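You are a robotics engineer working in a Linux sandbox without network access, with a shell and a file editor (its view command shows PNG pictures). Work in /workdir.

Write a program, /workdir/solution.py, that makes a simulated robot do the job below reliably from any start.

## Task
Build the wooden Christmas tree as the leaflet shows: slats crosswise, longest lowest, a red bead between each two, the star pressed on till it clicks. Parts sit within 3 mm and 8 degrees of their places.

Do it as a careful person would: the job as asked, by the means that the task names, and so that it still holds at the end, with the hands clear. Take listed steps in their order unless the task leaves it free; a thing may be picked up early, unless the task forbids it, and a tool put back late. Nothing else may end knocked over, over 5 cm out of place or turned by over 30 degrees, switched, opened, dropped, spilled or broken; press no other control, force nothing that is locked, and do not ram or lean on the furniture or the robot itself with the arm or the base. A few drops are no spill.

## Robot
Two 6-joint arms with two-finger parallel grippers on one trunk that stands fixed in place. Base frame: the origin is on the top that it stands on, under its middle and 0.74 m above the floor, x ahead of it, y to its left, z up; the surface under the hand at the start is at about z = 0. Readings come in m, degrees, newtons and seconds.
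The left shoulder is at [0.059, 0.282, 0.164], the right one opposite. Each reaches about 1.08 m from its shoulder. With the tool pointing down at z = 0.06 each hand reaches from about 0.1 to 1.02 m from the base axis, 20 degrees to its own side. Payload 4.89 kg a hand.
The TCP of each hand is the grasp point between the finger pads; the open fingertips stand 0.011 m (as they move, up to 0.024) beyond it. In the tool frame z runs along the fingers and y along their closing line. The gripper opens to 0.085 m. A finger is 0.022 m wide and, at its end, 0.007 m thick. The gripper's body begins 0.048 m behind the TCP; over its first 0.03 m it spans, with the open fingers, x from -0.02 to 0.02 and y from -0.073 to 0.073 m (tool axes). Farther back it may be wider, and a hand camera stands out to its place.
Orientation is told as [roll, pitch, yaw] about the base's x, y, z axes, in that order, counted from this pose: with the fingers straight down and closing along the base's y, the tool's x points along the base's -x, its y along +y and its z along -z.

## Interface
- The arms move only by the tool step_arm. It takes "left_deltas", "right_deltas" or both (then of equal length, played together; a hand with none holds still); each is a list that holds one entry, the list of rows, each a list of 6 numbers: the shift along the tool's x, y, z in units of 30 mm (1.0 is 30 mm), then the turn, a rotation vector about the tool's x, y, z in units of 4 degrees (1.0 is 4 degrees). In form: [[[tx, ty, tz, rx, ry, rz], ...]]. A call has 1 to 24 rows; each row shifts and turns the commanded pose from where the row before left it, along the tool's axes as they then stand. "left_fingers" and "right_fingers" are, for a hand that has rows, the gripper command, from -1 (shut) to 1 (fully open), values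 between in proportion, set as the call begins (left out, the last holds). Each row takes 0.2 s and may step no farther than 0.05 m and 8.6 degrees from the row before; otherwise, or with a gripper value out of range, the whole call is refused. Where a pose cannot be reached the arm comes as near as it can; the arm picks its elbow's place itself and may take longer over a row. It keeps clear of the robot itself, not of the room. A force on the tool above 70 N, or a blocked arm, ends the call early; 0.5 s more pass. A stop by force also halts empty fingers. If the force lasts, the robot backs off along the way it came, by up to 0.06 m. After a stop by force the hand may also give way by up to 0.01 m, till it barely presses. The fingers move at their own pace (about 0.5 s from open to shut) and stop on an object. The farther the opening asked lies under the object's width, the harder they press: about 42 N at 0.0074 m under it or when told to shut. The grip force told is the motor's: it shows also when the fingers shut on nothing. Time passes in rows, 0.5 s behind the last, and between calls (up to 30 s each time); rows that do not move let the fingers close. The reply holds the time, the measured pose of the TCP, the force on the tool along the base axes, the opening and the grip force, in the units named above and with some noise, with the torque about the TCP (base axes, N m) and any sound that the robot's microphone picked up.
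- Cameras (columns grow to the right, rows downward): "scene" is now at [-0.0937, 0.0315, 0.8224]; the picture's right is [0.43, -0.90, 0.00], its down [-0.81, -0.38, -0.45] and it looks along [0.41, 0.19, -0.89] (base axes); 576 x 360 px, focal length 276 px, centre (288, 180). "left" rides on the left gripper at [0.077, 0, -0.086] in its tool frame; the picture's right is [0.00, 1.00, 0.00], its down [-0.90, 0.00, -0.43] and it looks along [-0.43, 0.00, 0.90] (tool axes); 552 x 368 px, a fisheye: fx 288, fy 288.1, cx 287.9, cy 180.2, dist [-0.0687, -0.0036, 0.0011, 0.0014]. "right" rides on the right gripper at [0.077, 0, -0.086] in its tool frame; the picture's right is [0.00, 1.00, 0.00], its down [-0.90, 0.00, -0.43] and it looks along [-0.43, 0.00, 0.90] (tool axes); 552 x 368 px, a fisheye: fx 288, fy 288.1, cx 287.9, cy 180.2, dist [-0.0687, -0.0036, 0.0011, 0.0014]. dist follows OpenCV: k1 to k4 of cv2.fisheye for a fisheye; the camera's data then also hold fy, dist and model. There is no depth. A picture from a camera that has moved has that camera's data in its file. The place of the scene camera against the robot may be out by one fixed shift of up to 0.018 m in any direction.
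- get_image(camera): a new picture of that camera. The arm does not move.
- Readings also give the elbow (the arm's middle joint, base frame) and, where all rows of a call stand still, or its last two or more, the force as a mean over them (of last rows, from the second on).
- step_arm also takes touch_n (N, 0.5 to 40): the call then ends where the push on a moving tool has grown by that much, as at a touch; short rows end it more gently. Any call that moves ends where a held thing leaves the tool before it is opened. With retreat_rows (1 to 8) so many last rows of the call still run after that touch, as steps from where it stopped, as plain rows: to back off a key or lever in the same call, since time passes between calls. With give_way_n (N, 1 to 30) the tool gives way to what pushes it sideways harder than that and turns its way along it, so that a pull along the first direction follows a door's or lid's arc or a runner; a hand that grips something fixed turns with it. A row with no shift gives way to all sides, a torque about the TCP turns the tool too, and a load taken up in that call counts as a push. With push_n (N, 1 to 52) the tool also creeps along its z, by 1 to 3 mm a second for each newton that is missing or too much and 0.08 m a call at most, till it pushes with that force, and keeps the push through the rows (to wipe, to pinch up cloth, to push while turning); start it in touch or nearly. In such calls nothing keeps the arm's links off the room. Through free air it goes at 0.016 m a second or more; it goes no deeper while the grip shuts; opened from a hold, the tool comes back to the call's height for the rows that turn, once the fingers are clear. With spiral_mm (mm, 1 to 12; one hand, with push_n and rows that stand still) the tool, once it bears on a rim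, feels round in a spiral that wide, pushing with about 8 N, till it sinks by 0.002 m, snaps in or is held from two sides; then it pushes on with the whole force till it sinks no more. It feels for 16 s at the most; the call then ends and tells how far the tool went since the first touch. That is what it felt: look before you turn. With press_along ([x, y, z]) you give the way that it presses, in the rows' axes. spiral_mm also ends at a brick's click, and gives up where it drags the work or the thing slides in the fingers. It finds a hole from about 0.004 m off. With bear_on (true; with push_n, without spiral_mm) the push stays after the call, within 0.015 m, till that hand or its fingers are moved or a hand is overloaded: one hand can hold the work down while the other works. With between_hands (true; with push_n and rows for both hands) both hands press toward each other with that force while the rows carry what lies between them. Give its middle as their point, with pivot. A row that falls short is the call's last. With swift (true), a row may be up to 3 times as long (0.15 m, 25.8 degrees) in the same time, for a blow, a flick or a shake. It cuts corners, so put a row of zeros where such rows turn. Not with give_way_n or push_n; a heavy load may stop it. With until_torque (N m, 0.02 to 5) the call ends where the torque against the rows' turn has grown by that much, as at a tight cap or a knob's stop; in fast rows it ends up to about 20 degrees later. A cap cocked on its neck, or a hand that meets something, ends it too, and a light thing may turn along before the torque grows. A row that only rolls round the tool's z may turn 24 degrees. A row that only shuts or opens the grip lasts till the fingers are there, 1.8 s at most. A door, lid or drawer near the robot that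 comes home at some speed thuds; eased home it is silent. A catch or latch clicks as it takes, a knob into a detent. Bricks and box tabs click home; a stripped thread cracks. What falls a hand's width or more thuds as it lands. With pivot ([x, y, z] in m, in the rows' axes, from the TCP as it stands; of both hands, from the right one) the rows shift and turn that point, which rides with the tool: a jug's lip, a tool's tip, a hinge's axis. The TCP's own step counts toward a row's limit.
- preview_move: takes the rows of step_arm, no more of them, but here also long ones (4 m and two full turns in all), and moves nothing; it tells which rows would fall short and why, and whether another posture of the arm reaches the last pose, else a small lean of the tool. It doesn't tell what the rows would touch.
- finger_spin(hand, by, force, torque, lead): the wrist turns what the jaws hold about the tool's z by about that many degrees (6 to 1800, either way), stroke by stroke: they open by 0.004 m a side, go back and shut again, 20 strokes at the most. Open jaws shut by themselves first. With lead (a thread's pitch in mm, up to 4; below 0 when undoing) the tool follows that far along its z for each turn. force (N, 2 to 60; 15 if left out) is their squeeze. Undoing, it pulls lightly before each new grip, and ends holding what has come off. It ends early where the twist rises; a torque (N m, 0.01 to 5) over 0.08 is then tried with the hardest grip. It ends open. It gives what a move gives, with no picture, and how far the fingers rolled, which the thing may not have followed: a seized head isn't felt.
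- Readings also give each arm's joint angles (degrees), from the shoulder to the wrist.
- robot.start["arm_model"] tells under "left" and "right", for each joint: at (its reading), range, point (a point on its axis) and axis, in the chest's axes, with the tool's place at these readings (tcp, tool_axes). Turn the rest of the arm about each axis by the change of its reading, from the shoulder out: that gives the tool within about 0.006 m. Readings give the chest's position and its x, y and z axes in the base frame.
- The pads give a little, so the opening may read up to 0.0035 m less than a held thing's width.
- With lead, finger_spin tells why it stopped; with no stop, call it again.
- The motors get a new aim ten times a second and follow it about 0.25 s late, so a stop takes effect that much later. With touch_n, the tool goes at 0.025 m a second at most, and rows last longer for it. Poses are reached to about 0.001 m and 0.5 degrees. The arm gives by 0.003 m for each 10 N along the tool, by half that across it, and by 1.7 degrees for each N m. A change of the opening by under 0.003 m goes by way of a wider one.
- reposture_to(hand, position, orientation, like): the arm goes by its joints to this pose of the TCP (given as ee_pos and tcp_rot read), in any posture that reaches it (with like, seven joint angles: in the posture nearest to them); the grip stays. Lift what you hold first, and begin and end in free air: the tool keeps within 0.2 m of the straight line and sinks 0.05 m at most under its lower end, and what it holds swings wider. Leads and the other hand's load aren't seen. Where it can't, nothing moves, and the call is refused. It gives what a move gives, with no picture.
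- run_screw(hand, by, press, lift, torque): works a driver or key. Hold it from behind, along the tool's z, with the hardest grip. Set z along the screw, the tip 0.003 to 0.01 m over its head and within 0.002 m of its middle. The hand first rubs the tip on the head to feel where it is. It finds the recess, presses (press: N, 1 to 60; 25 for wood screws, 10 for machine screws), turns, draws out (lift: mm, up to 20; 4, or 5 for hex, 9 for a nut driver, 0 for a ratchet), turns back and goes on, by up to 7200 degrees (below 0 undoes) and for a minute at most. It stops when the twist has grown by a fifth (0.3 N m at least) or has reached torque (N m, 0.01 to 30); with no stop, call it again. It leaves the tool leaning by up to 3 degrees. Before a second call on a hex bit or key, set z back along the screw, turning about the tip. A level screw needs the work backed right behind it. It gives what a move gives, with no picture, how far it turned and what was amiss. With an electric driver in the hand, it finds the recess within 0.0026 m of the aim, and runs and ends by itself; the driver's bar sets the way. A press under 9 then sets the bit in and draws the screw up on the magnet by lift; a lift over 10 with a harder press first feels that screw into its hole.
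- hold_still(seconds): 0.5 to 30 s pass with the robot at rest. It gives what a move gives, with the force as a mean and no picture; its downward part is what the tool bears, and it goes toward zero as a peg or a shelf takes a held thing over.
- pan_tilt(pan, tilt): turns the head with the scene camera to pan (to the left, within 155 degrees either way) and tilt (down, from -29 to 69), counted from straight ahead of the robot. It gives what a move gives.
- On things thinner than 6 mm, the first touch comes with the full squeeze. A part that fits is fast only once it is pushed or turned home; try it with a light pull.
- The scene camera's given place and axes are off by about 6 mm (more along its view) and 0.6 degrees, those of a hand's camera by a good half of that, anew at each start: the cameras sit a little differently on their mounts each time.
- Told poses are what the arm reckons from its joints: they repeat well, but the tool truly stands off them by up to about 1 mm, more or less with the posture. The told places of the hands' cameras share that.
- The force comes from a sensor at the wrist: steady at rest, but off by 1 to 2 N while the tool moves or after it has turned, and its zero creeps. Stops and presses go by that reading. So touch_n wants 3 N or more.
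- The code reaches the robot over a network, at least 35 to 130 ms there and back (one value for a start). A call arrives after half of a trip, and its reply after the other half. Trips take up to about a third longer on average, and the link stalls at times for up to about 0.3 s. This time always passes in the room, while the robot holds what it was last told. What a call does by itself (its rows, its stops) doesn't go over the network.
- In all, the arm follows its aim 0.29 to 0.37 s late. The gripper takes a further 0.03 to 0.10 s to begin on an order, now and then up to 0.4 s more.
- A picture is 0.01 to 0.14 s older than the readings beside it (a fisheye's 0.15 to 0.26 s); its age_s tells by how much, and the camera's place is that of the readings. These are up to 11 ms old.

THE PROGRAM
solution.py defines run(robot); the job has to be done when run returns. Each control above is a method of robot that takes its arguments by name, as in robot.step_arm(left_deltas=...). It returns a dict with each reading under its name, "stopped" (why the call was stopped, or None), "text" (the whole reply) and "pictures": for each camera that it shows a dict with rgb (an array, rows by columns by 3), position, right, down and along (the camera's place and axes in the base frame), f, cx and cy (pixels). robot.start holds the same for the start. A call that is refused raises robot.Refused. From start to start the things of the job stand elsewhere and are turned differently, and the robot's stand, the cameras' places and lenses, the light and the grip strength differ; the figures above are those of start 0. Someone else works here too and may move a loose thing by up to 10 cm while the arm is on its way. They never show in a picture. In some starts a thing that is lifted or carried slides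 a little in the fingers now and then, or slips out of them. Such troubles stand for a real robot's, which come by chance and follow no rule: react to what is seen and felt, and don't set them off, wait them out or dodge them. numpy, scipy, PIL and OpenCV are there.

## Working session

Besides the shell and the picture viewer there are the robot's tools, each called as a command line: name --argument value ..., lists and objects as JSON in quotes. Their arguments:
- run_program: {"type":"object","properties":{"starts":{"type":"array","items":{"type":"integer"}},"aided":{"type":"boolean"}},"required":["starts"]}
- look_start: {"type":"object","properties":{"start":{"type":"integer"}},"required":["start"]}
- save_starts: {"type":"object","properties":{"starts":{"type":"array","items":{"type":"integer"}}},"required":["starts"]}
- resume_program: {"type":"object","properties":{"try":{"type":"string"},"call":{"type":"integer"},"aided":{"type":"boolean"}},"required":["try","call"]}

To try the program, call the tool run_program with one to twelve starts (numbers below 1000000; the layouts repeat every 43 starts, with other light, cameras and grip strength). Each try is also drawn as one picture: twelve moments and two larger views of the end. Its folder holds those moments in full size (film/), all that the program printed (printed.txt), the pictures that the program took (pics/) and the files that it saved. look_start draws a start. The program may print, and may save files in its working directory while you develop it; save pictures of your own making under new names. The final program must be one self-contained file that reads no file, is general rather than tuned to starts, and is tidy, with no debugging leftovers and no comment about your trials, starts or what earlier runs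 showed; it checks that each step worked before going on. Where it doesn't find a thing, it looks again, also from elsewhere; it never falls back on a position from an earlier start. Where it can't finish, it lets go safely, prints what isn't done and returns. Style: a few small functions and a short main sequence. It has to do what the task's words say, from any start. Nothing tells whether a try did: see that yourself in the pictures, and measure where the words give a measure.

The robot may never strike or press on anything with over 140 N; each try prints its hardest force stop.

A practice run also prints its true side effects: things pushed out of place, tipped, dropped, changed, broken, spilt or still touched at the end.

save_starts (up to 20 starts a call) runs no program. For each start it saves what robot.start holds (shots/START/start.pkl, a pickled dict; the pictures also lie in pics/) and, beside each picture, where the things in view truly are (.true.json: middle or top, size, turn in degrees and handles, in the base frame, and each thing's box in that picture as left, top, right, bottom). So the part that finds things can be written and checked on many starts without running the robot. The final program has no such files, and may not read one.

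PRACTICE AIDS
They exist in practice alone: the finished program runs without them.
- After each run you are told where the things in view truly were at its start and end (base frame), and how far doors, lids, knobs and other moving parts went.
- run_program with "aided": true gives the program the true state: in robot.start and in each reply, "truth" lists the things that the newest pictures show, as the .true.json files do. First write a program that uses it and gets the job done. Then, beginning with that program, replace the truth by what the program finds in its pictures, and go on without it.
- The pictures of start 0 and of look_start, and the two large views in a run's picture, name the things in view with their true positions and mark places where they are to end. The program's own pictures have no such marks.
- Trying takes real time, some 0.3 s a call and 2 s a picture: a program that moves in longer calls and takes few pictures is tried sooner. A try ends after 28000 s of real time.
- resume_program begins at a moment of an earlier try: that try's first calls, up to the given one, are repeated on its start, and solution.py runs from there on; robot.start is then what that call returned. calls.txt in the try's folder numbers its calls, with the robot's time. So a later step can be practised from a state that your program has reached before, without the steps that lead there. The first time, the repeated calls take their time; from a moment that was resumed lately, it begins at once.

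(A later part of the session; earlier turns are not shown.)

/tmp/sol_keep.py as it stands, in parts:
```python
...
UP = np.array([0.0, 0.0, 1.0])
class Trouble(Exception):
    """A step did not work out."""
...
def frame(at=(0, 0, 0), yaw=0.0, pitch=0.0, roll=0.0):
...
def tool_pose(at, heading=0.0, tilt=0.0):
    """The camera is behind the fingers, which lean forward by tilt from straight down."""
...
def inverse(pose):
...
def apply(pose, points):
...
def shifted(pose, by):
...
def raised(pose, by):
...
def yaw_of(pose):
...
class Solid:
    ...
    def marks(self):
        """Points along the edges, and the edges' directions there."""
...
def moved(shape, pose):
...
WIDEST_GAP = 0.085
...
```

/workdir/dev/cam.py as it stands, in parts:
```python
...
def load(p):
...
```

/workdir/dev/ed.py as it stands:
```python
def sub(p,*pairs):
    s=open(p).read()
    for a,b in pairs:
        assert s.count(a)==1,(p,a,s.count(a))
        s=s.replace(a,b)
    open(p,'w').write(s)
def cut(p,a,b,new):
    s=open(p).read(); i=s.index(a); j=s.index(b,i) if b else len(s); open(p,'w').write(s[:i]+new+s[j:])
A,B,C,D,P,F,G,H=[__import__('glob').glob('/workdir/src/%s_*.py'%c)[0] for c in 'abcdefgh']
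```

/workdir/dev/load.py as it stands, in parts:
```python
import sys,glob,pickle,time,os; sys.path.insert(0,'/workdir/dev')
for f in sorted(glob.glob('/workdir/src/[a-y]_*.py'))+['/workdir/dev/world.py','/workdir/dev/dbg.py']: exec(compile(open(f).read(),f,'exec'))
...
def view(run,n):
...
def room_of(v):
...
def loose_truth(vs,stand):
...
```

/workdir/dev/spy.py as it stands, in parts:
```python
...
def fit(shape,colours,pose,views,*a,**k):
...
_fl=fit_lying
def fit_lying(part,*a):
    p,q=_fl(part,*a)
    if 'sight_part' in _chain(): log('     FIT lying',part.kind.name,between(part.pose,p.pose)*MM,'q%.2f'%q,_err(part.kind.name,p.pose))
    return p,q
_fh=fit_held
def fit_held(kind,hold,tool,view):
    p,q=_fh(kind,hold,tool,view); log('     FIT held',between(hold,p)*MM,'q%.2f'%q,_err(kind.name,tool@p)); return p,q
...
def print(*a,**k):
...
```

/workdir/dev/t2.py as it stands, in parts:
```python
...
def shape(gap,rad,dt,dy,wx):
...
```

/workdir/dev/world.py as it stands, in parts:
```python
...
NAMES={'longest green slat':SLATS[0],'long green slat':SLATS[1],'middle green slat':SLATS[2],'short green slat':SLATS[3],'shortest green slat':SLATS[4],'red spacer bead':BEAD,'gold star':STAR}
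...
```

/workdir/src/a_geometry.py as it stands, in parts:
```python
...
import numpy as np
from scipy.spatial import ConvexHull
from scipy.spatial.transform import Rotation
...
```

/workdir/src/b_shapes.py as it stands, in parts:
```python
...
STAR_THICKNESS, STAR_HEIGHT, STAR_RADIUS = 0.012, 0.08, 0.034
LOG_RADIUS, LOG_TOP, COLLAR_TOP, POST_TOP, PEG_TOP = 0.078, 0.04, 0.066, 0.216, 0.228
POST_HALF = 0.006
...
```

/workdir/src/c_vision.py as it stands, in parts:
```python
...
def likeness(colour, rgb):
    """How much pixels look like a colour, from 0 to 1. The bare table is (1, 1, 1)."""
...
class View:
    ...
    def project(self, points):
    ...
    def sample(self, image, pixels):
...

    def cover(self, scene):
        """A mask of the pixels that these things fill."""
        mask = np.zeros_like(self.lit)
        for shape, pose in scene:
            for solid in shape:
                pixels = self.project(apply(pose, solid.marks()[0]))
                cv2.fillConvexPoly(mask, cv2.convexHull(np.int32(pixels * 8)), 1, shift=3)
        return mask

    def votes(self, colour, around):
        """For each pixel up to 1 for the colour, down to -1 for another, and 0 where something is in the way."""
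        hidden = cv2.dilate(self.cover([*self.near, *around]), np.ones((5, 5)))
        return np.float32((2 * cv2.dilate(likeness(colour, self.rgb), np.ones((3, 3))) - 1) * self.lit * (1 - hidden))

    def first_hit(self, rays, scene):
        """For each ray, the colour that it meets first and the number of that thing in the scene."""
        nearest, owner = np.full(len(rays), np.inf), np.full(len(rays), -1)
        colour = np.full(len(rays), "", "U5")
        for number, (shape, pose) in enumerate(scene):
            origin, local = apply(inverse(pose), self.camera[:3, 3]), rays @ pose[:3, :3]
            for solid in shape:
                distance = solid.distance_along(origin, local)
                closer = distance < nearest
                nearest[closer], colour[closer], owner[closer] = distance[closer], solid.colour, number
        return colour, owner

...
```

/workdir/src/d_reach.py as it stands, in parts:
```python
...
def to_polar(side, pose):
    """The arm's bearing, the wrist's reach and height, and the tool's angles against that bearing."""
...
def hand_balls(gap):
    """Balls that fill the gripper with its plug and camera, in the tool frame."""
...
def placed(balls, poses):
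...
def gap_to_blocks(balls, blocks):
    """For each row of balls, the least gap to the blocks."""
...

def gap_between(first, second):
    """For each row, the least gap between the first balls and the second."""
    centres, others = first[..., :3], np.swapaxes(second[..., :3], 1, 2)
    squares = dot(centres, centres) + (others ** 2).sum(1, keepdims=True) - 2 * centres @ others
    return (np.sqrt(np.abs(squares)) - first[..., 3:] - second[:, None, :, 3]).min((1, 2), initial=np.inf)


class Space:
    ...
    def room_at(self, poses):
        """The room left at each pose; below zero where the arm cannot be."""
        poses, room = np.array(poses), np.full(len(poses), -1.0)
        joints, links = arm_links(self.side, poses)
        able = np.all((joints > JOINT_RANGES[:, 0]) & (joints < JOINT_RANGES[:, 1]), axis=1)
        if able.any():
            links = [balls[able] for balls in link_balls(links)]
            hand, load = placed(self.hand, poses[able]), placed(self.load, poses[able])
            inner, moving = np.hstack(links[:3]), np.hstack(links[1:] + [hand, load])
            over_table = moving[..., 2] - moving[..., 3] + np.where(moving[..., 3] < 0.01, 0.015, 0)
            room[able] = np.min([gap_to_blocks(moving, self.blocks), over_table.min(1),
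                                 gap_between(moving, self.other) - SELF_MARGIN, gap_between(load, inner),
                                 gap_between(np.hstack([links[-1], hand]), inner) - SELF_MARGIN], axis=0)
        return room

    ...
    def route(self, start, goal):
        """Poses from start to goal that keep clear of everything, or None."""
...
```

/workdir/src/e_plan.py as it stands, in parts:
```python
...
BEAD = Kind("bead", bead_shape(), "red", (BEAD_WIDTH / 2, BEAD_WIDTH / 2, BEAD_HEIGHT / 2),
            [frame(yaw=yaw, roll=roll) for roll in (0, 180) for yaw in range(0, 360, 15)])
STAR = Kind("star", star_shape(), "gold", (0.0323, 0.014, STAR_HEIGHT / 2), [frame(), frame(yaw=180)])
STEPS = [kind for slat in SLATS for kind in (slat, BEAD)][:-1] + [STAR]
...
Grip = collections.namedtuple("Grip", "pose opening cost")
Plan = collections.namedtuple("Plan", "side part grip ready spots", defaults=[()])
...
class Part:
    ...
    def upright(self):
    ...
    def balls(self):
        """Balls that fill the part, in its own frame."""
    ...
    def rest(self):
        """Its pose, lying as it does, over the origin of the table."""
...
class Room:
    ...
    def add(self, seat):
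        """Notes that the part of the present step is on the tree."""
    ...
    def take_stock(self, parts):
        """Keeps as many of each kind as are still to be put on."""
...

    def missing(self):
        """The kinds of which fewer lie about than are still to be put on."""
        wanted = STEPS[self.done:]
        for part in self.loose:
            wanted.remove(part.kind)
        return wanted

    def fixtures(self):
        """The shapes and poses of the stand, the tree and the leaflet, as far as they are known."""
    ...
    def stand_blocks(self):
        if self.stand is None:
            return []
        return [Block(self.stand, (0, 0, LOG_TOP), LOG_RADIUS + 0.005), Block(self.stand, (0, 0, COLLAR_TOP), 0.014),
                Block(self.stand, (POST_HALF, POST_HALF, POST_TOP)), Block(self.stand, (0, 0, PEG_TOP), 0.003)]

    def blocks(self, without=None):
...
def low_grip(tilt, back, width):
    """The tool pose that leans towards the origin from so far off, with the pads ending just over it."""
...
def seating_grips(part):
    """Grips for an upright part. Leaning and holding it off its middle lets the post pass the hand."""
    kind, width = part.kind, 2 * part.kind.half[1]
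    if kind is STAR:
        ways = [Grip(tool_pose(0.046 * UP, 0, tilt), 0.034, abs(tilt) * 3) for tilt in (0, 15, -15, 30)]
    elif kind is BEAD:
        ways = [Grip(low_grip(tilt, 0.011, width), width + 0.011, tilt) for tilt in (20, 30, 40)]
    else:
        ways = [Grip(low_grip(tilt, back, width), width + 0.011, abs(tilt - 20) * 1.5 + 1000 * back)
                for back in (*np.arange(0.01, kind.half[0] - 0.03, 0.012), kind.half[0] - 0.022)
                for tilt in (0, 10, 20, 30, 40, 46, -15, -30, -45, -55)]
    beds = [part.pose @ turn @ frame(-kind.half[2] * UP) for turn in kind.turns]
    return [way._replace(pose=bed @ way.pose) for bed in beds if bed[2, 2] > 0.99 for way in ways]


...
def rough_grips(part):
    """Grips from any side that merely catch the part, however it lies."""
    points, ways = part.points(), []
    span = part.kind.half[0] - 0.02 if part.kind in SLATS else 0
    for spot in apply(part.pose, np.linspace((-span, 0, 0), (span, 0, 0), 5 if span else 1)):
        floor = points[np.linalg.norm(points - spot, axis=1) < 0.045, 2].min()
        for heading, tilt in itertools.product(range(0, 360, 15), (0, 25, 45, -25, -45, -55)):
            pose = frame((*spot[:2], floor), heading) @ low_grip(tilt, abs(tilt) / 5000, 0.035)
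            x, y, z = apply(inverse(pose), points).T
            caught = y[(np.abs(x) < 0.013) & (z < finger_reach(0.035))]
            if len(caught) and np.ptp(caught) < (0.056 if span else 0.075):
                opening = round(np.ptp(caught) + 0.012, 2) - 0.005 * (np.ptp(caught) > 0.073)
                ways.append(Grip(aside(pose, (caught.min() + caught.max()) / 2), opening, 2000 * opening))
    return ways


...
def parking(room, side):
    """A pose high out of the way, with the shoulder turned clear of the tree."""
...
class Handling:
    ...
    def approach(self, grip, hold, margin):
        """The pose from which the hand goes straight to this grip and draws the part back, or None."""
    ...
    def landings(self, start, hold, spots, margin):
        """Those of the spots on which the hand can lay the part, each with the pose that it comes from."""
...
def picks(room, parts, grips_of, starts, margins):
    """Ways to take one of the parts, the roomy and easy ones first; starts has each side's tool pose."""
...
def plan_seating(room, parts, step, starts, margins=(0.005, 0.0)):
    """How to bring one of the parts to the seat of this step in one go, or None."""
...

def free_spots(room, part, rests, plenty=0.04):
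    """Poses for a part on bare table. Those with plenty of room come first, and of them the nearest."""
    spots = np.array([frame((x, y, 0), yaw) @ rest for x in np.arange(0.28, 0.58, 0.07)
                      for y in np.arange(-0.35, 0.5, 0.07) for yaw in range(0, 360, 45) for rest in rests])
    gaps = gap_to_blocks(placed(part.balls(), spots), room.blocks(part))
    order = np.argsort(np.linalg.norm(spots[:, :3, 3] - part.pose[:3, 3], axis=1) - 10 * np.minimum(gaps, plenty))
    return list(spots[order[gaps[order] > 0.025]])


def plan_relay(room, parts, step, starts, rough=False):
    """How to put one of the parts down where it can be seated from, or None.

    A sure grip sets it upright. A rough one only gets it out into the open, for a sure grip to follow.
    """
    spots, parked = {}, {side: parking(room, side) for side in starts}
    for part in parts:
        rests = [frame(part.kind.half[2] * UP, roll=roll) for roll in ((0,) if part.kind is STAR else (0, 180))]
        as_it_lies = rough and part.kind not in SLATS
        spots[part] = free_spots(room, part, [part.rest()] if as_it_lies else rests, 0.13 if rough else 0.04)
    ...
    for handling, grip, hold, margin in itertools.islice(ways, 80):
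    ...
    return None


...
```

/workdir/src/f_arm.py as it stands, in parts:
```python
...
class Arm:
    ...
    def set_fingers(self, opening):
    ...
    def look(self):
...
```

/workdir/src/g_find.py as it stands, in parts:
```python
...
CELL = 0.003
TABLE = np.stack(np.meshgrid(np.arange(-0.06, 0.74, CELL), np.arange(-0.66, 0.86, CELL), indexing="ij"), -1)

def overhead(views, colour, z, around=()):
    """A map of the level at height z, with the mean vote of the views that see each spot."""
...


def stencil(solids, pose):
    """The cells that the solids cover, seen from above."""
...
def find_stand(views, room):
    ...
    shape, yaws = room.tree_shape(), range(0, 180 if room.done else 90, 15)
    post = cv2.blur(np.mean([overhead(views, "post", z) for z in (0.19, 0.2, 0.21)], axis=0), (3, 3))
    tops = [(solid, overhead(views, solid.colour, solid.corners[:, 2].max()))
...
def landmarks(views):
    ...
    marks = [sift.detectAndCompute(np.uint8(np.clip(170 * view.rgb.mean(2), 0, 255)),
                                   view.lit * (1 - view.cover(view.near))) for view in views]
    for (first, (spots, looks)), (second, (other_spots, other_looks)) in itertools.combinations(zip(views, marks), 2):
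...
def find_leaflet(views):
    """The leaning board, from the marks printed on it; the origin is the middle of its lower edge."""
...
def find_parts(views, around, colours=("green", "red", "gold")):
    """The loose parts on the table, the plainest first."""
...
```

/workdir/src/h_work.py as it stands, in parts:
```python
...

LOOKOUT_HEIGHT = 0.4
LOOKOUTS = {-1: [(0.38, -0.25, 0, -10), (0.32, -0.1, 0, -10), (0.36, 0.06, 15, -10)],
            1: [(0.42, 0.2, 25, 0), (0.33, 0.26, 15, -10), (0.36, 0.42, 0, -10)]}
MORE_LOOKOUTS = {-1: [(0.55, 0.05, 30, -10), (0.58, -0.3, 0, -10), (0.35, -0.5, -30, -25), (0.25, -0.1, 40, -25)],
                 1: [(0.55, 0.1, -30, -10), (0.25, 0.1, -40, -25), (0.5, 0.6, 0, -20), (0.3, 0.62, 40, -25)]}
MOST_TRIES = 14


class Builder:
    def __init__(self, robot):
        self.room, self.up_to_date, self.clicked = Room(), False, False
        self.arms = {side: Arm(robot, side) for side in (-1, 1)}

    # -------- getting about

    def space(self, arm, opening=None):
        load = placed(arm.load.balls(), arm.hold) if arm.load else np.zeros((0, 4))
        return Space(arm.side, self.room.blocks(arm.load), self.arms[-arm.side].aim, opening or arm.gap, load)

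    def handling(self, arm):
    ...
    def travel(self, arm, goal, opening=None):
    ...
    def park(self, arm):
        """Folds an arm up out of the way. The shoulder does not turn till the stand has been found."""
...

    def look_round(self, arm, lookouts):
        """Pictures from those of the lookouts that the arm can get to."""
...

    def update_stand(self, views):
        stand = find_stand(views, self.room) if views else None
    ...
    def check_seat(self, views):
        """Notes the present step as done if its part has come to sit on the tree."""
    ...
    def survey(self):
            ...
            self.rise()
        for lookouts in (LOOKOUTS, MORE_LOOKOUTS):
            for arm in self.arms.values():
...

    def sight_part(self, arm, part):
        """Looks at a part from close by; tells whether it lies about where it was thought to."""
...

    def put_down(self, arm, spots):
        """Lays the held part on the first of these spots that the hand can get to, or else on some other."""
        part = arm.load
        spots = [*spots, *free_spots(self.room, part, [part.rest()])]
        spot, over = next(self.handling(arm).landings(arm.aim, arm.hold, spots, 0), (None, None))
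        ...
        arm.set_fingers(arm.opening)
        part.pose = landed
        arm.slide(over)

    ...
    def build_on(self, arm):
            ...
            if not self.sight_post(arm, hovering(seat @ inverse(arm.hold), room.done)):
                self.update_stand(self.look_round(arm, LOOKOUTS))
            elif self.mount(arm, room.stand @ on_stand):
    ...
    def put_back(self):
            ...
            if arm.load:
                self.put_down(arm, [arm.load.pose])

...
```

```bash
cd /workdir && cp -r src src_v1 && cat > /tmp/e1.py <<'E'
import sys; sys.path.insert(0,'/workdir/dev')
from ed import *
sub(B,("= 0.078, 0.04, 0.066","= 0.079, 0.044, 0.066"))
sub(P,("LOG_RADIUS + 0.005","LOG_RADIUS + 0.004"))
cut(C,"    def cover(self","    def first_hit",'''    def cover(self, scene):
        """For each pixel, how high the things reach that fill it; 0 where there is none."""
        heights = np.zeros(self.lit.shape, np.float32)
        pieces = [apply(pose, solid.marks()[0]) for shape, pose in scene for solid in shape]
        for points in sorted(pieces, key=lambda points: points[:, 2].max()):
            cv2.fillConvexPoly(heights, cv2.convexHull(np.int32(self.project(points) * 8)), points[:, 2].max(), shift=3)
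        return cv2.dilate(heights, np.ones((5, 5)))

    def votes(self, colour, points, around):
        """For each point up to 1 if it shows in the colour, down to -1 if in another, and 0 if known things hide it."""
        alike = [([solid for solid in shape if solid.colour == colour], pose) for shape, pose in around]
        votes = (2 * cv2.dilate(likeness(colour, self.rgb), np.ones((3, 3))) - 1) * self.lit
        votes[self.cover(self.near + alike) > 0] = 0
        pixels = self.project(points)
        return self.sample(np.float32(votes), pixels) * (self.sample(self.cover(around), pixels) < points[..., 2])

''')
cut(G,"def overhead(","def stencil",'''def overhead(views, colour, z, around=(), table=TABLE):
    """A map of the level at height z, or one for each of several, with the mean vote of the views that see each spot."""
    points = np.vstack([np.dstack([table, np.full(table.shape[:2], level)]) for level in np.ravel(z)])
    votes = np.array([view.votes(colour, points, around) for view in views])
    return np.float32(votes.sum(0) / np.maximum((votes != 0).sum(0), 1)).reshape(*np.shape(z), *table.shape[:2])


''')
sub(G,('np.mean([overhead(views, "post", z) for z in (0.19, 0.2, 0.21)], axis=0)','overhead(views, "post", (0.19, 0.2, 0.21)).mean(0)'),
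      ("view.lit * (1 - view.cover(view.near))","view.lit * (view.cover(view.near) == 0)"))
open(G,'a').write('''

def fit_freely(part, views, around, reaches):
    """Fits a part whose height and lean are not known."""
    leeway = (0.012, 0.012, 0.012, 15, 12, 0 if part.kind is BEAD else 12)
    pose, found = fit(part.kind.shape, [part.kind.colour], part.pose, views, leeway, around, reaches, np.mean)
    return Part(part.kind, pose), found


def lies_on_table(part, views, around):
    """Tells whether the views bear out that a part is as low as it was taken to be."""
    seen, found = fit_freely(part, views, around, (8, 6, 3, 2))
    return found > 0.5 and (seen.points() - part.points())[:, 2].max() < 0.013


def spotted_anywhere(views, kind, around):
    """Tries a part at all places, heights and turns, and gives the poses in which it fills the most of its colour."""
    cell, rim = 2 * CELL, 25
    votes = overhead(views, kind.colour, np.arange(0.5, 44) * cell, around, TABLE[::2, ::2])
    votes = np.pad(np.moveaxis(votes, 0, 2), rim, constant_values=-1)
    places = np.argwhere(ndimage.uniform_filter(votes, 3) > 0.2)
    places = places[::len(places) // 1500 + 1]
    body = np.vstack([0.8 * solid.marks()[0] for solid in kind.shape if solid.colour == kind.colour])
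    body, anchor = body[::len(body) // 60 + 1], np.array((0.35 * kind.half[0], 0, 0))
    strides = np.array(votes.strides) // votes.itemsize
    for roll in range(0, 360 if len(places) else 0, 30):
        turns = [frame(yaw=yaw, pitch=pitch, roll=roll) for yaw in range(0, 360, 10) for pitch in range(-84, 90, 12)]
        scores = np.array([votes.take((places @ strides)[:, None] + np.int64(np.rint(apply(turn, body - anchor) / cell)) @ strides,
                                      mode="clip").mean(1) for turn in turns])
        for number in np.argsort(-scores.max(1))[:3]:
            if scores[number].max() > 0.15:
                at = (places[scores[number].argmax()] - rim) * cell + (*TABLE[0, 0], cell / 2)
                yield Part(kind, shifted(turns[number], at) @ frame(-anchor))


def find_stray(views, kind, around):
    """A part of this kind that has come to rest on or against something else, or None."""
    fits = [fit_freely(part, views, around, (12, 6, 3, 2)) for part in spotted_anywhere(views, kind, around)]
    part, found = max(fits, key=lambda result: result[1], default=(None, 0))
    return part if found > 0.4 else None
''')
sub(A,("from scipy.spatial import ConvexHull","from scipy import ndimage\nfrom scipy.spatial import ConvexHull"))
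E
python /tmp/e1.py && cat > dev/s5.py <<'E'
from load import *
sets=pickle.load(open('dev/sets.pkl','rb'))[int(sys.argv[1])::2]
for run,ns in sets:
    vs=[view(run,n) for n in ns[:6]]; room=room_of(vs[-1]); T=loose_truth(vs,room.stand); around=room.fixtures(); s=[]
    for p in find_parts(vs,around):
        t=min(T,key=lambda t:np.linalg.norm(p.pose[:2,3]-t['centre'][:2])); odd=t['centre'][2]>0.018 and not (t['name']=='gold star' and t['tilt']==0)
        seen,q=fit_freely(p,vs,around,(8,6,3,2)); rise=(seen.points()-p.points())[:,2].max()
        s.append('%s%s %.2f %+d%s'%('***' if odd else '',p.kind.name[:2],q,rise*1000,'' if p.kind is NAMES[t['name']] else '(wrong)'))
    print(run,ns[0],' | '.join(s),flush=True)
E
(OMP_NUM_THREADS=1 python dev/s5.py 0 > /tmp/o0 & OMP_NUM_THREADS=1 python dev/s5.py 1 > /tmp/o1; wait); cat /tmp/o0 /tmp/o1 | sort
```

```text
009_start12 14 lo 0.85 -1 | be 0.84 -7 | be 0.85 -4 | be 0.86 -6 | be 0.88 -4 | st 0.82 -7 | mi 0.80 -1 | sh 0.82 -6 | sh 0.87 -5
009_start14 31 be 0.85 -2 | be 0.82 +0 | sh 0.85 -4 | sh 0.85 -5 | mi 0.76 +0 | st 0.70 -2
009_start15 22 be 0.93 +0 | be 0.91 +0 | st 0.88 +0 | be 0.89 +0 | sh 0.88 +2 | sh 0.84 +1 | mi 0.81 +0
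009_start16 28 be 0.84 -2 | be 0.77 +1 | sh 0.83 +0 | be 0.81 +0 | st 0.79 -3 | mi 0.81 +2 | sh 0.79 -1
009_start16 40 be 0.79 +1 | be 0.80 +0 | st 0.79 -2 | sh 0.84 +0 | mi 0.80 +2 | sh 0.79 +0
009_start16 58 be 0.80 +1 | st 0.79 -2 | sh 0.85 +0 | sh 0.81 +0
009_start18 36 be 0.89 -1 | be 0.91 +0 | st 0.82 -3 | sh 0.87 +0 | sh 0.85 -1
009_start18 44 be 0.95 -3 | be 0.88 +0 | sh 0.87 +0 | st 0.79 -4 | sh 0.85 -1
009_start18 57 be 0.92 -3 | sh 0.84 +1 | st 0.78 -3 | sh 0.84 -1
009_start2 51 st 0.85 +0 | sh 0.85 +1
009_start2 58 st 0.84 +0 | sh 0.84 +1
009_start4 41 be 0.90 -1 | sh 0.85 +1 | st 0.80 +0 | sh 0.76 +0
009_start6 41 be 0.87 +0 | st 0.87 -3 | sh 0.82 +0 | sh 0.81 +0
012_start0 13 st 0.80 -1 | be 0.74 +0 | be 0.78 +0 | be 0.78 +0 | be 0.75 +2 | sh 0.69 +0 | lo 0.71 -2 | mi 0.77 +3 | sh 0.67 +1
012_start0 38 st 0.78 +1 | be 0.81 +3 | be 0.73 +2 | sh 0.70 +6 | mi 0.73 +4 | sh 0.67 +2
012_start0 73 st 0.81 +2 | sh 0.79 +4
012_start10 14 be 0.89 +1 | be 0.89 +0 | be 0.86 +1 | st 0.85 +0 | sh 0.87 +2 | mi 0.83 +3 | lo 0.83 +4 | sh 0.80 +2
012_start10 38 be 0.90 +1 | sh 0.88 +3 | st 0.85 +0 | mi 0.81 +3 | sh 0.81 +1
012_start10 57 st 0.87 +0 | sh 0.89 +3 | mi 0.81 +1 | sh 0.83 +2
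012_start10 74 st 0.84 +0 | sh 0.88 +3 | sh 0.81 +2
012_start13 10 be 0.77 +2 | be 0.78 -1 | be 0.78 +0 | sh 0.77 -1 | mi 0.83 +0 | be 0.74 +0 | lo 0.78 +0 | st 0.71 -1 | sh 0.69 +1
012_start15 14 be 0.93 +1 | be 0.94 +1 | be 0.91 +1 | be 0.90 +1 | st 0.90 +0 | sh 0.87 +2 | sh 0.85 +1 | mi 0.84 +2 | lo 0.82 +0
012_start15 27 be 0.95 +1 | be 0.89 +1 | be 0.90 +1 | st 0.89 +0 | sh 0.87 +3 | sh 0.83 +2 | mi 0.84 +3 | ***lo 0.63 +66(wrong)
012_start17 9 be 0.93 -2 | be 0.90 -2 | be 0.91 -3 | be 0.93 -4 | lo 0.84 +1 | sh 0.88 -2 | mi 0.85 +0 | st 0.82 -3 | ***lo 0.84 +48 | sh 0.85 -5
012_start18 112 st 0.83 +0
012_start18 19 be 0.92 -2 | be 0.86 -2 | be 0.88 -3 | st 0.84 -5 | sh 0.85 -1 | mi 0.78 +5 | sh 0.84 -4 | lo 0.76 +6
012_start18 27 be 0.89 +0 | be 0.88 +0 | be 0.87 +0 | st 0.85 -3 | mi 0.86 +0 | sh 0.85 +0 | lo 0.84 +1 | sh 0.84 +0
012_start18 42 be 0.90 +0 | be 0.88 -1 | be 0.86 +0 | mi 0.85 +2 | st 0.81 -3 | sh 0.84 +0 | sh 0.84 -1
012_start18 65 be 0.94 -1 | st 0.83 -3 | sh 0.88 +0 | sh 0.87 -2
012_start18 73 be 0.90 +0 | sh 0.86 +0 | st 0.80 -3 | sh 0.84 -1
012_start18 86 be 0.90 +0 | st 0.83 -4 | sh 0.86 -2
012_start18 99 st 0.86 -2 | sh 0.86 +0
012_start19 17 be 0.86 +6 | be 0.84 +6 | be 0.83 +5 | be 0.83 +5 | lo 0.75 -1 | mi 0.77 +6 | st 0.76 -2 | sh 0.76 +5 | sh 0.72 +6 | lo 0.73 +7
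012_start19 35 be 0.81 +3 | be 0.79 +4 | st 0.74 -4 | be 0.78 +5 | sh 0.69 +5 | sh 0.69 +5 | ***lo 0.61 +18
012_start19 9 be 0.79 +6 | be 0.84 +6 | be 0.80 +6 | lo 0.78 +4 | mi 0.75 +5 | st 0.73 +0 | be 0.78 +6 | sh 0.71 +6 | lo 0.67 +7 | sh 0.67 +9
012_start3 106 st 0.80 -1 | sh 0.84 +4
012_start3 119 
012_start3 14 be 0.89 +2 | be 0.89 +1 | be 0.88 +1 | be 0.86 +1 | st 0.79 +0 | sh 0.85 +3 | mi 0.86 +1 | sh 0.85 +3 | lo 0.83 +1
012_start3 27 be 0.88 +2 | be 0.86 +1 | be 0.85 +1 | lo 0.88 +1 | st 0.78 +0 | sh 0.81 +3 | sh 0.84 +3 | lo 0.59 +1(wrong)
012_start3 53 be 0.86 +1 | be 0.86 +2 | st 0.79 -1 | sh 0.82 +2 | mi 0.85 +1 | sh 0.83 +3
012_start3 61 be 0.85 +2 | be 0.86 +1 | mi 0.82 +2 | st 0.77 -1 | sh 0.81 +2 | sh 0.83 +3
012_start3 75 be 0.90 +1 | be 0.87 +4 | st 0.80 -1 | sh 0.78 +3 | sh 0.85 +3
012_start3 93 be 0.89 +0 | st 0.82 +0 | sh 0.85 +2
012_start5 106 st 0.85 -1 | sh 0.88 -1
012_start5 119 st 0.84 -1
012_start5 43 st 0.86 -1 | be 0.87 -3 | mi 0.89 -3 | be 0.86 -4 | be 0.88 -4 | lo 0.89 -2 | sh 0.89 -1 | sh 0.85 -3
012_start5 57 be 0.88 -2 | st 0.86 -2 | be 0.86 -1 | mi 0.88 -2 | be 0.85 -3 | sh 0.89 -1 | sh 0.83 -2
012_start5 65 be 0.87 -3 | st 0.86 -2 | be 0.89 -3 | be 0.87 -2 | mi 0.91 -2 | sh 0.90 -1 | sh 0.86 -2
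012_start5 73 be 0.85 -3 | mi 0.89 -3 | st 0.85 -2 | be 0.86 -2 | be 0.86 -3 | sh 0.89 -1 | sh 0.84 -2
012_start5 9 be 0.91 -2 | be 0.87 -2 | st 0.85 -1 | be 0.87 -3 | lo 0.91 -2 | mi 0.90 -2 | be 0.86 -3 | lo 0.88 -2 | sh 0.89 +0 | sh 0.84 -2
012_start7 116 st 0.87 -1 | sh 0.83 +0
012_start7 16 be 0.91 +0 | be 0.87 +0 | be 0.86 +0 | st 0.84 -1 | be 0.86 +0 | sh 0.83 +0 | sh 0.82 +0 | lo 0.80 +1 | mi 0.80 +1 | lo 0.79 +0
012_start7 29 be 0.92 +0 | be 0.88 +0 | st 0.86 -1 | be 0.87 +0 | sh 0.84 +0 | sh 0.83 +1 | lo 0.80 +2 | mi 0.80 +1
012_start7 48 be 0.90 -2 | be 0.85 -1 | st 0.84 -2 | sh 0.82 +0 | sh 0.81 +0 | lo 0.81 +0 | mi 0.78 +0
012_start7 70 be 0.89 +0 | st 0.84 -1 | be 0.85 -1 | sh 0.81 +0 | sh 0.81 +0 | mi 0.76 +1
012_start7 8 be 0.91 +0 | be 0.89 +0 | be 0.88 +0 | st 0.86 -1 | be 0.88 +0 | sh 0.84 +0 | lo 0.82 +1 | sh 0.82 +0 | mi 0.82 +0 | lo 0.81 +1
012_start7 94 st 0.85 -2 | be 0.86 +0 | sh 0.83 +1 | sh 0.81 +0
012_start8 9 be 0.85 +1 | be 0.82 +2 | be 0.84 +2 | be 0.80 +1 | sh 0.77 +2 | st 0.76 +1 | sh 0.77 +1 | mi 0.75 +5 | lo 0.68 +7 | ***lo 0.74 +55
012_start9 9 be 0.89 +0 | be 0.87 +0 | be 0.86 +0 | be 0.87 +1 | sh 0.82 +1 | lo 0.81 +4 | st 0.77 -2 | mi 0.76 +1 | sh 0.77 +0 | ***lo 0.85 +46
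```

```bash
cd /workdir && cat > dev/s6.py <<'E'
from load import *
cases=[('012_start0',73),('012_start10',14),('012_start10',38),('012_start10',57),('012_start10',74),('012_start13',10),('012_start15',27),('012_start17',9),('012_start19',35),('012_start3',27),('012_start3',119),('012_start7',29),('012_start7',48),('012_start7',70),('012_start7',94),('012_start7',116),('012_start8',9),('012_start9',9)]
sets={(r,ns[0]):ns for r,ns in pickle.load(open('dev/sets.pkl','rb'))}
for run,n in cases[int(sys.argv[1])::2]:
  for count in (6,14):
    ns=sets[run,n]
    if count>6 and len(ns)<=6: continue
    vs=[view(run,n) for n in ns[:count]]; room=room_of(vs[-1]); T=loose_truth(vs,room.stand); around=room.fixtures(); t0=time.time()
    room.take_stock([p for p in find_parts(vs,around) if lies_on_table(p,vs,around)]); s=[]
    for kind in room.missing():
        ar=around+[p.body() for p in room.loose]; p=find_stray(vs,kind,ar)
        if p is None: s.append(kind.name+' NONE'); continue
        room.loose.append(p); q=fit_freely(p,vs,ar,(3,2))[1]
        t=min([t for t in T if NAMES[t['name']] is kind],key=lambda t:np.linalg.norm(p.pose[:3,3]-t['centre']))
        s.append('%s q%.2f err %s tilt %.0f/%s yaw %.0f/%s'%(kind.name,q,((p.pose[:3,3]-t['centre'])*1000).round(),np.degrees(np.arccos(p.pose[2,2])),t['tilt'],yaw_of(p.pose),t['yaw']))
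    print(run,n,len(vs),'%.0fs'%(time.time()-t0),' | '.join(s),flush=True)
E
(OMP_NUM_THREADS=1 python dev/s6.py 0 > /tmp/o0 & OMP_NUM_THREADS=1 python dev/s6.py 1 > /tmp/o1; wait); cat /tmp/o0 /tmp/o1 | sort
```

```text
012_start0 73 6 12s bead q0.80 err [-5.  1.  4.] tilt 130/90 yaw 100/93.0
012_start10 14 12 28s bead q0.82 err [ 0. -1.  2.] tilt 179/180 yaw -100/-49.0
012_start10 14 6 16s bead q0.82 err [ 1. -1.  2.] tilt 1/180 yaw -50/-49.0
012_start10 38 12 47s bead q0.74 err [ 2. -2. -3.] tilt 7/180 yaw 80/-49.0 | bead q0.83 err [ 1. -1.  2.] tilt 177/0 yaw 30/-108.0
012_start10 38 6 26s bead q0.82 err [1. 0. 2.] tilt 2/0 yaw -34/-108.0 | bead q0.82 err [ 2. -3. -4.] tilt 9/180 yaw 170/-49.0
012_start10 57 12 46s bead q0.72 err [ 1. -2. -1.] tilt 5/180 yaw -10/-49.0 | bead q0.85 err [ 0. -1.  1.] tilt 3/0 yaw -41/-109.0
012_start10 57 6 25s bead q0.84 err [ 0. -0.  2.] tilt 175/0 yaw -130/-109.0 | bead q0.79 err [ 1. -3.  0.] tilt 141/180 yaw 50/-49.0
012_start10 74 12 46s bead q0.72 err [ 2. -1.  2.] tilt 17/180 yaw -133/-49.0 | bead q0.85 err [ 0. -0.  2.] tilt 176/0 yaw -41/-109.0
012_start10 74 6 25s bead q0.81 err [ 0. -0.  3.] tilt 173/0 yaw -29/-109.0 | bead q0.80 err [ 1. -3.  3.] tilt 25/180 yaw -8/-49.0
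012_start13 10 12 23s longest slat q0.78 err [ 1.  0. -3.] tilt 2/0 yaw -71/-71.0
012_start13 10 6 14s longest slat q0.75 err [ 1.  1. -2.] tilt 179/0 yaw -71/-71.0
012_start15 27 12 21s long slat q0.78 err [-1. -1.  1.] tilt 161/17 yaw 111/-69.0
012_start15 27 6 13s long slat q0.83 err [-1. -1.  2.] tilt 20/17 yaw -69/-69.0
012_start17 9 6 13s longest slat q0.85 err [ 1.  1. -1.] tilt 13/12 yaw 82/-98.0
012_start19 35 12 20s long slat q0.68 err [-3. -2.  4.] tilt 179/0 yaw -148/-148.0
012_start19 35 6 20s long slat q0.62 err [-3. -1.  1.] tilt 174/0 yaw 32/-148.0 | middle slat q0.66 err [-1. -2. -0.] tilt 30/0 yaw 86/85.0
012_start3 119 12 35s star q0.79 err [-1. -1. -1.] tilt 72/72 yaw 13/-173.0
012_start3 119 6 20s star q0.79 err [-1. -1. -1.] tilt 73/72 yaw 11/-173.0
012_start3 27 12 22s middle slat q0.80 err [-1. -2.  0.] tilt 5/0 yaw 72/72.0
012_start3 27 6 13s middle slat q0.86 err [-1. -2. -1.] tilt 10/0 yaw -108/72.0
012_start7 116 12 22s bead q0.53 err [ 1.  3. -9.] tilt 3/0 yaw 10/111.0
012_start7 116 6 13s bead q0.62 err [ 2. -9. 10.] tilt 27/0 yaw -22/111.0
012_start7 29 12 24s bead q0.84 err [ 0.  0. -1.] tilt 3/0 yaw 180/112.0
012_start7 29 6 14s bead q0.81 err [ 1. -0.  2.] tilt 6/0 yaw -68/112.0
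012_start7 48 12 24s bead q0.84 err [ 0.  1. -2.] tilt 175/0 yaw -100/112.0
012_start7 48 6 14s bead q0.84 err [ 0.  1. -2.] tilt 176/0 yaw 40/112.0
012_start7 70 12 24s bead q0.50 err [ 1. -2. -9.] tilt 177/0 yaw -100/112.0
012_start7 70 6 13s bead q0.59 err [  3. -14.  16.] tilt 82/0 yaw -67/112.0
012_start7 94 12 23s bead q0.48 err [ 1.  4. -8.] tilt 155/0 yaw 99/112.0
012_start7 94 6 13s bead q0.69 err [ 2. -5.  4.] tilt 99/0 yaw -83/112.0
012_start8 9 6 13s longest slat q0.74 err [-1.  1.  4.] tilt 13/13 yaw 65/-115.0
012_start9 9 6 13s longest slat q0.85 err [-1. -0.  2.] tilt 167/14 yaw -116/-116.0
```

```bash
cd /workdir && cat > /tmp/e2.py <<'E'
import sys; sys.path.insert(0,'/workdir/dev')
from ed import *
cut(G,"def fit_lying(","def fit_held",'''def fit_lying(part, views, around, reaches, rise=0.0, lean=0.0, judge=np.min):
    """Fits a loose part that may have slid and turned, and be higher or lean by about so much."""
    level = frame(part.pose[:3, 3])
    lying = inverse(level) @ part.pose
    turn = 0 if part.kind is BEAD and part.upright() else 10
    pose, found = fit(moved(part.kind.shape, lying), [part.kind.colour], level, views,
                      (0.01, 0.01, rise, lean, lean, turn), around, reaches, judge)
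    return Part(part.kind, pose @ lying), found


''')
cut(G,"def fit_freely(",None,'''def lies_on_table(part, views, around):
    """Tells whether the views bear out that a part is as low as it was taken to be."""
    seen, found = fit_lying(part, views, around, (8, 6, 3, 2), 0.012, 12, np.mean)
    return found > 0.5 and (seen.points() - part.points())[:, 2].max() < 0.013


def spotted_in_space(votes, kind, turns):
    """Tries a part at all places and heights in each turn, and gives the three that fill the most of its colour."""
    cell, rim = 2 * CELL, 25
    votes = np.pad(votes, rim, constant_values=-1)
    places = np.argwhere(ndimage.uniform_filter(votes, 3) > 0.2)
    if len(places) and turns:
        places, strides = places[::len(places) // 1500 + 1], np.array(votes.strides) // votes.itemsize
        body = np.vstack([0.8 * solid.marks()[0] for solid in kind.shape if solid.colour == kind.colour])
        off_hole = frame((-0.35 * kind.half[0], 0, 0))
        poses = [frame(-turn[:3, 3]) @ turn @ off_hole for turn in turns]
        offsets = [np.int64(np.rint(apply(pose, body[::len(body) // 60 + 1]) / cell)) @ strides for pose in poses]
        scores = np.array([votes.take(np.add.outer(places @ strides, each), mode="clip").mean(1) for each in offsets])
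        for best in np.argsort(-scores.max(1))[:3]:
            if scores[best].max() > 0.15:
                at = (places[scores[best].argmax()] - rim) * cell + (*TABLE[0, 0], cell / 2)
                yield Part(kind, shifted(poses[best], at))


def find_stray(views, kind, around):
    """A part of this kind that may rest on or against something else, or None. Level poses are favoured."""
    votes = overhead(views, kind.colour, np.arange(0.5, 44) * 2 * CELL, around, TABLE[::2, ::2]).transpose(1, 2, 0).copy()
    families = [(rests(kind, fallen), 0) for fallen in (False, True)]
    families += [([frame(yaw=yaw, pitch=pitch, roll=roll) for yaw in range(0, 360, 10) for pitch in range(-84, 90, 12)], 12)
                 for roll in range(0, 360, 30)]
    best, most = None, 0.4
    for turns, lean in families:
        for guess in spotted_in_space(votes, kind, turns):
            part, found = fit_lying(guess, views, around, (12, 6, 3, 2), 0.012, lean, np.mean)
            found -= 0.05 * bool(lean)
            if found > most:
                best, most = part, found
    return best


def find_strays(views, room):
    """Those of the missing parts that are to be seen anywhere, the lowest first."""
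    strays = []
    for kind in room.missing():
        strays += filter(None, [find_stray(views, kind, room.fixtures() + [part.body() for part in room.loose + strays])])
    return sorted(strays, key=lambda part: part.pose[2, 3])
''')
sub(P,('''    def missing(self):''','''    def lay(self, part):
        """Adds a loose part whose height is known but roughly, resting on what is under it."""
        rises = np.linspace(-0.012, 0.012, 49)
        points = np.pad(part.points() + rises[:, None, None] * UP, ((0, 0), (0, 0), (0, 1)))
        clear = np.minimum(points[..., 2].min(1), gap_to_blocks(points, self.blocks())) > 0
        self.loose.append(Part(part.kind, raised(part.pose, rises[clear.argmax()])) if clear.argmax() else part)

    def missing(self):'''),
 ('''"""Grips for an upright part. Leaning and holding it off its middle lets the post pass the hand."""''','''"""Grips in which a part can go on the post. Leaning and holding it off its middle lets the post pass the hand."""'''),
 ("for tilt in (0, 15, -15, 30)]","for tilt in range(-60, 61, 15)]"),
 ("ways = [Grip(low_grip(tilt, 0.011, width), width + 0.011, tilt) for tilt in (20, 30, 40)]","ways = [Grip(low_grip(tilt, 0.011, width), width + 0.011, tilt if tilt > 0 else 40 - tilt)\n                for tilt in (20, 30, 40, 55, -30, -45, -60, -72, -84)]"),
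 ("    return [way._replace(pose=bed @ way.pose) for bed in beds if bed[2, 2] > 0.99 for way in ways]",
  "    grips = [way._replace(pose=bed @ way.pose) for bed in beds for way in ways]\n    return [grip for grip in grips if grip.pose[2, 2] < 0 and abs(grip.pose[2, 1]) < 0.2]"),
 ("(0, 25, 45, -25, -45, -55)","(0, 25, 45, -25, -45, -55, -72, -84)"),
 ("low_grip(tilt, abs(tilt) / 5000, 0.035)","low_grip(tilt, min(abs(tilt) / 5000, 0.013), 0.035)"))
cut(P,"def plan_relay(",None,'''def upright_rests(kind):
    return [frame(kind.half[2] * UP, roll=roll) for roll in ((0,) if kind is STAR else (0, 180))]


def lowest_rest(kind, hold):
    """The lowest that the hand can hold a part to the table, to let it settle from there."""
    tools = [tool_pose((0, 0, 0), 0, tilt) @ frame(roll=roll) for tilt in range(-50, 41, 5) for roll in (0, -45, 45)]
    rests = np.array([Part(kind, tool @ hold).rest() for tool in tools])
    hands = placed(hand_balls(2 * kind.half[1]), rests @ inverse(hold))
    return rests[np.argmin(rests[:, 2, 3] + (over_table(hands) < 0.007))]


def any_spots(room, part, hold):
    """Poses out in the open for a held part, upright ones first."""
    return [spot for rests in (upright_rests(part.kind), [lowest_rest(part.kind, hold)])
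            for spot in free_spots(room, part, rests, 0.13)]


def reachable_picks(room, parts, grips_of, starts, margins):
    for handling, grip, hold, margin in itertools.islice(picks(room, parts, grips_of, starts, margins), 80):
        ready = handling.approach(grip.pose, hold, margin)
        if ready is not None and handling.bare.route(starts[handling.side], ready):
            yield handling, hold, Plan(handling.side, handling.part, grip, ready)


def plan_relay(room, parts, step, starts):
    """How to set one of the parts upright where it can be seated from, or None."""
    parked = {side: parking(room, side) for side in starts}
    spots = {part: free_spots(room, part, upright_rests(part.kind), 0.04) for part in parts}
    for handling, hold, plan in reachable_picks(room, parts, sure_grips, starts, (0.005, 0.0)):
        for spot, _ in itertools.islice(handling.landings(plan.ready, hold, spots[plan.part], 0.006), 12):
            later, laid = copy.copy(room), Part(plan.part.kind, spot)
            later.loose = [laid if other is plan.part else other for other in room.loose]
            if plan_seating(later, [laid], step, parked, (0.005,)):
                return plan._replace(spots=[spot])
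            spots[plan.part] = [other for other in spots[plan.part] if other is not spot]
    return None


def plan_rescue(room, parts, starts):
    """How to get one of the parts out into the open by any grip, or None."""
    for handling, hold, plan in reachable_picks(room, parts, rough_grips, starts, (0.005, 0.0, -0.003)):
        for spot, _ in handling.landings(plan.ready, hold, any_spots(room, plan.part, hold), 0.006):
            return plan._replace(spots=[spot])
    return None


def plan_move(room, starts):
    """The next thing to do for the present step, or None. A part that lies on the stand or the tree goes first."""
    parts = [part for part in room.loose if part.kind is STEPS[room.done]]
    for choice in ([part for part in parts if part.points()[:, 2].min() > 0.01], parts):
        plan = (plan_seating(room, choice, room.done, starts) or plan_relay(room, choice, room.done, starts)
                or plan_rescue(room, choice, starts))
        if plan:
            return plan
    return None
''')
sub(P,("def free_spots(room, part, rests, plenty=0.04):","def free_spots(room, part, rests, plenty):"))
sub(D,('''            over_table = moving[..., 2] - moving[..., 3] + np.where(moving[..., 3] < 0.01, 0.015, 0)
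''',''),("over_table.min(1),","over_table(moving),"),
('''def gap_between(first''','''def over_table(balls):
    """For each row of balls, the least gap to the table. The small ones, of fingertips and parts, may touch it."""
    return (balls[..., 2] - balls[..., 3] + np.where(balls[..., 3] < 0.01, 0.015, 0)).min(1)


def gap_between(first'''))
cut(H,"LOOKOUT_HEIGHT = 0.4","class Builder",'''LOOKOUT_HEIGHT = 0.4
LOOKOUTS = {-1: [(0.38, -0.25, 0, -10), (0.32, -0.1, 0, -10), (0.36, 0.06, 15, -10)],
            1: [(0.42, 0.2, 25, 0), (0.33, 0.26, 15, -10), (0.36, 0.42, 0, -10)]}
MORE_LOOKOUTS = {-1: [(0.55, 0.05, 30, -10), (0.58, -0.3, 0, -10), (0.35, -0.5, -30, -25), (0.25, -0.1, 40, -25)],
                 1: [(0.55, 0.1, -30, -10), (0.25, 0.1, -40, -25), (0.5, 0.6, 0, -20), (0.3, 0.62, 40, -25)]}
MOST_TRIES = 14


def lookouts(side, stand=None, thorough=False):
    """Tool poses for pictures of the table. The thorough ones take in its edges and look under the slats."""
    poses = [tool_pose((x, y, LOOKOUT_HEIGHT), heading, tilt)
             for x, y, heading, tilt in (MORE_LOOKOUTS if thorough else LOOKOUTS)[side]]
    if thorough and stand is not None:
        sides = [(heading, -0.2, 25) for heading in (10, 50, 90)] + [(heading, 0.22, -55) for heading in (-55, -10)]
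        poses += [frame(stand[:3, 3], -side * heading) @ tool_pose((out, 0, 0.26), 0, tilt) for heading, out, tilt in sides]
    return poses


''')
cut(H,"    def look_round(","    def update_stand",'''    def look_round(self, arm, thorough=False):
        """Pictures from those of the lookouts that the arm can get to."""
        views = []
        self.park(self.arms[-arm.side])
        for goal in lookouts(arm.side, self.room.stand, thorough):
            if self.space(arm).route(arm.aim, goal):
                self.travel(arm, goal)
                if not arm.load and arm.gap < WIDEST_GAP - 0.005:
                    arm.set_fingers(WIDEST_GAP)
                views.append(arm.look())
                if arm.load:
                    views[-1].near.append((arm.load.kind.shape, arm.pose @ arm.hold))
        return views

''')
cut(H,"        for lookouts in (LOOKOUTS","    def sight_part",'''        for thorough in (False, True):
            for arm in self.arms.values():
                views += self.look_round(arm, thorough)
                stand_seen = self.update_stand(views)
            leaflet = find_leaflet(views)
            room.leaflet = room.leaflet if leaflet is None else leaflet
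            around = room.fixtures()
            room.take_stock([part for part in find_parts(views, around) if lies_on_table(part, views, around)])
            if stand_seen and any(kind is STEPS[room.done] for kind in room.missing()):
                self.check_seat(views)
            if stand_seen and room.leaflet is not None and not room.missing():
                break
        if not stand_seen:
            raise Trouble("the stand is not to be seen")
        for part in find_strays(views, room):
            room.lay(part)
        self.up_to_date = True

''')
sub(H,("self.look_round(arm, LOOKOUTS)","self.look_round(arm)"),
 ('''    def put_down(self, arm, spots):''','''    def put_down(self, arm, spots=()):'''),
 ("*free_spots(self.room, part, [part.rest()])]","*any_spots(self.room, part, arm.hold)]"),
 ('''        part.pose = landed
''','''        part.pose, self.up_to_date = landed, False
'''),
 ("self.put_down(arm, [arm.load.pose])","self.put_down(arm)"))
E
python /tmp/e2.py && cat > dev/s6.py <<'E'
from load import *
cases=[('012_start0',73),('012_start10',14),('012_start10',38),('012_start10',57),('012_start10',74),('012_start13',10),('012_start15',27),('012_start17',9),('012_start19',35),('012_start3',27),('012_start3',119),('012_start7',29),('012_start7',48),('012_start7',70),('012_start7',94),('012_start7',116),('012_start8',9),('012_start9',9)]
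sets={(r,ns[0]):ns for r,ns in pickle.load(open('dev/sets.pkl','rb'))}
for run,n in cases[int(sys.argv[1])::2]:
    ns=sets[run,n]
    vs=[view(run,n) for n in ns]; room=room_of(vs[-1]); T=loose_truth(vs,room.stand); around=room.fixtures(); t0=time.time()
    room.take_stock([p for p in find_parts(vs,around) if lies_on_table(p,vs,around)]); s=[]
    for p in find_strays(vs,room):
        room.lay(p); p=room.loose[-1]; kind=p.kind
        t=min([t for t in T if NAMES[t['name']] is kind],key=lambda t:np.linalg.norm(p.pose[:3,3]-t['centre']))
        s.append('%s err %s tilt %.0f/%s yaw %.0f/%s'%(kind.name,((p.pose[:3,3]-t['centre'])*1000).round(),np.degrees(np.arccos(np.clip(p.pose[2,2],-1,1))),t['tilt'],yaw_of(p.pose),t['yaw']))
    t1=time.time(); pl=plan_move(room,{k:parking(room,k) for k in (-1,1)})
    print(run,n,len(vs),'%.0fs'%(t1-t0),' | '.join(s),'missing',[k.name for k in room.missing()],'PLAN %.0fs'%(time.time()-t1),room.done,pl and (pl.side,pl.part.pose[:3,3],to_polar(pl.side,pl.grip.pose)[3:].round(),len(pl.spots)),flush=True)
E
(OMP_NUM_THREADS=1 python dev/s6.py 0 > /tmp/o0 & OMP_NUM_THREADS=1 python dev/s6.py 1 > /tmp/o1; wait); cat /tmp/o0 /tmp/o1 | sort
```

```text
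012_start0 73 6 13s bead err [-6.  5.  3.] tilt 97/90 yaw -125/93.0 missing [] PLAN 0s 7 (-1, array([0.14, 0.27, 0.06]), array([-44.,  55.,  -0.]), 1)
012_start10 14 12 28s bead err [ 0. -1. -0.] tilt 0/180 yaw 0/-49.0 missing [] PLAN 0s 1 (-1, array([0.36, 0.09, 0.05]), array([ 19., -40.,   0.]), 0)
012_start10 38 12 48s bead err [ 1. -1. -0.] tilt 0/180 yaw 0/-49.0 | bead err [ 1. -0.  1.] tilt 0/0 yaw 0/-108.0 missing [] PLAN 0s 3 (1, array([0.35, 0.06, 0.12]), array([15., 30., -0.]), 0)
012_start10 57 12 47s bead err [ 1. -1. -0.] tilt 0/180 yaw 0/-49.0 | bead err [ 0. -0.  1.] tilt 0/0 yaw 0/-109.0 missing [] PLAN 0s 4 (1, array([0.37, 0.32, 0.01]), array([-133.,  -20.,    0.]), 0)
012_start10 74 12 48s bead err [ 1. -1. -0.] tilt 0/180 yaw 0/-49.0 | bead err [0. 0. 1.] tilt 0/0 yaw 0/-109.0 missing [] PLAN 0s 5 (-1, array([0.34, 0.06, 0.12]), array([143., -30.,   0.]), 0)
012_start13 10 12 23s longest slat err [ 1.  0. -0.] tilt 0/0 yaw 109/-71.0 missing [] PLAN 0s 0 (-1, array([0.34, 0.3 , 0.05]), array([ 60., -30.,   0.]), 0)
012_start15 27 12 22s long slat err [-1. -1.  2.] tilt 19/17 yaw 111/-69.0 missing [] PLAN 0s 2 (1, array([0.19, 0.29, 0.04]), array([-37.,  13.,   7.]), 0)
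012_start17 9 6 14s longest slat err [1. 1. 1.] tilt 13/12 yaw 82/-98.0 missing [] PLAN 0s 0 (-1, array([0.45, 0.23, 0.03]), array([36., -8.,  4.]), 0)
012_start19 35 12 21s long slat err [-3. -2. -0.] tilt 0/0 yaw 32/-148.0 missing [] PLAN 0s 2 (1, array([0.38, 0.31, 0.02]), array([-160.,  -20.,    0.]), 0)
012_start3 119 12 38s star err [-1. -1.  0.] tilt 73/72 yaw 11/-173.0 missing [] PLAN 0s 9 (-1, array([ 0.25, -0.14,  0.03]), array([-31., -13.,  -1.]), 0)
012_start3 27 12 22s middle slat err [-1. -2. -0.] tilt 0/0 yaw 72/72.0 missing [] PLAN 0s 2 (-1, array([0.36, 0.3 , 0.01]), array([136., -30.,   0.]), 0)
012_start7 116 12 23s bead err [ 1.  2. -0.] tilt 0/0 yaw 0/111.0 missing [] PLAN 0s 7 (1, array([0.26, 0.11, 0.05]), array([-5., 72.,  0.]), 1)
012_start7 29 12 25s bead err [ 0.  0. -0.] tilt 0/0 yaw 0/112.0 missing [] PLAN 0s 1 (-1, array([0.26, 0.11, 0.05]), array([  7., -40.,  -0.]), 0)
012_start7 48 12 25s bead err [ 0.  0. -0.] tilt 0/0 yaw 0/112.0 missing [] PLAN 0s 2 (1, array([0.28, 0.51, 0.01]), array([ 9., 45.,  0.]), 0)
012_start7 70 12 25s bead err [ 1. -3. -0.] tilt 0/0 yaw 0/112.0 missing [] PLAN 0s 3 (1, array([0.26, 0.1 , 0.05]), array([ 4., 72.,  0.]), 0)
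012_start7 94 12 24s bead err [ 1.  3. -0.] tilt 0/0 yaw 0/112.0 missing [] PLAN 0s 5 (1, array([0.26, 0.11, 0.05]), array([-33.,  72.,  -0.]), 1)
012_start8 9 6 13s longest slat err [-1.  1.  1.] tilt 167/13 yaw 66/-115.0 missing [] PLAN 0s 0 (1, array([0.38, 0.23, 0.03]), array([ 89., -17.,  -0.]), 0)
012_start9 9 6 14s longest slat err [-1. -0.  1.] tilt 167/14 yaw -116/-116.0 missing [] PLAN 0s 0 (1, array([0.45, 0.3 , 0.03]), array([ 78., -19.,  -7.]), 0)
```

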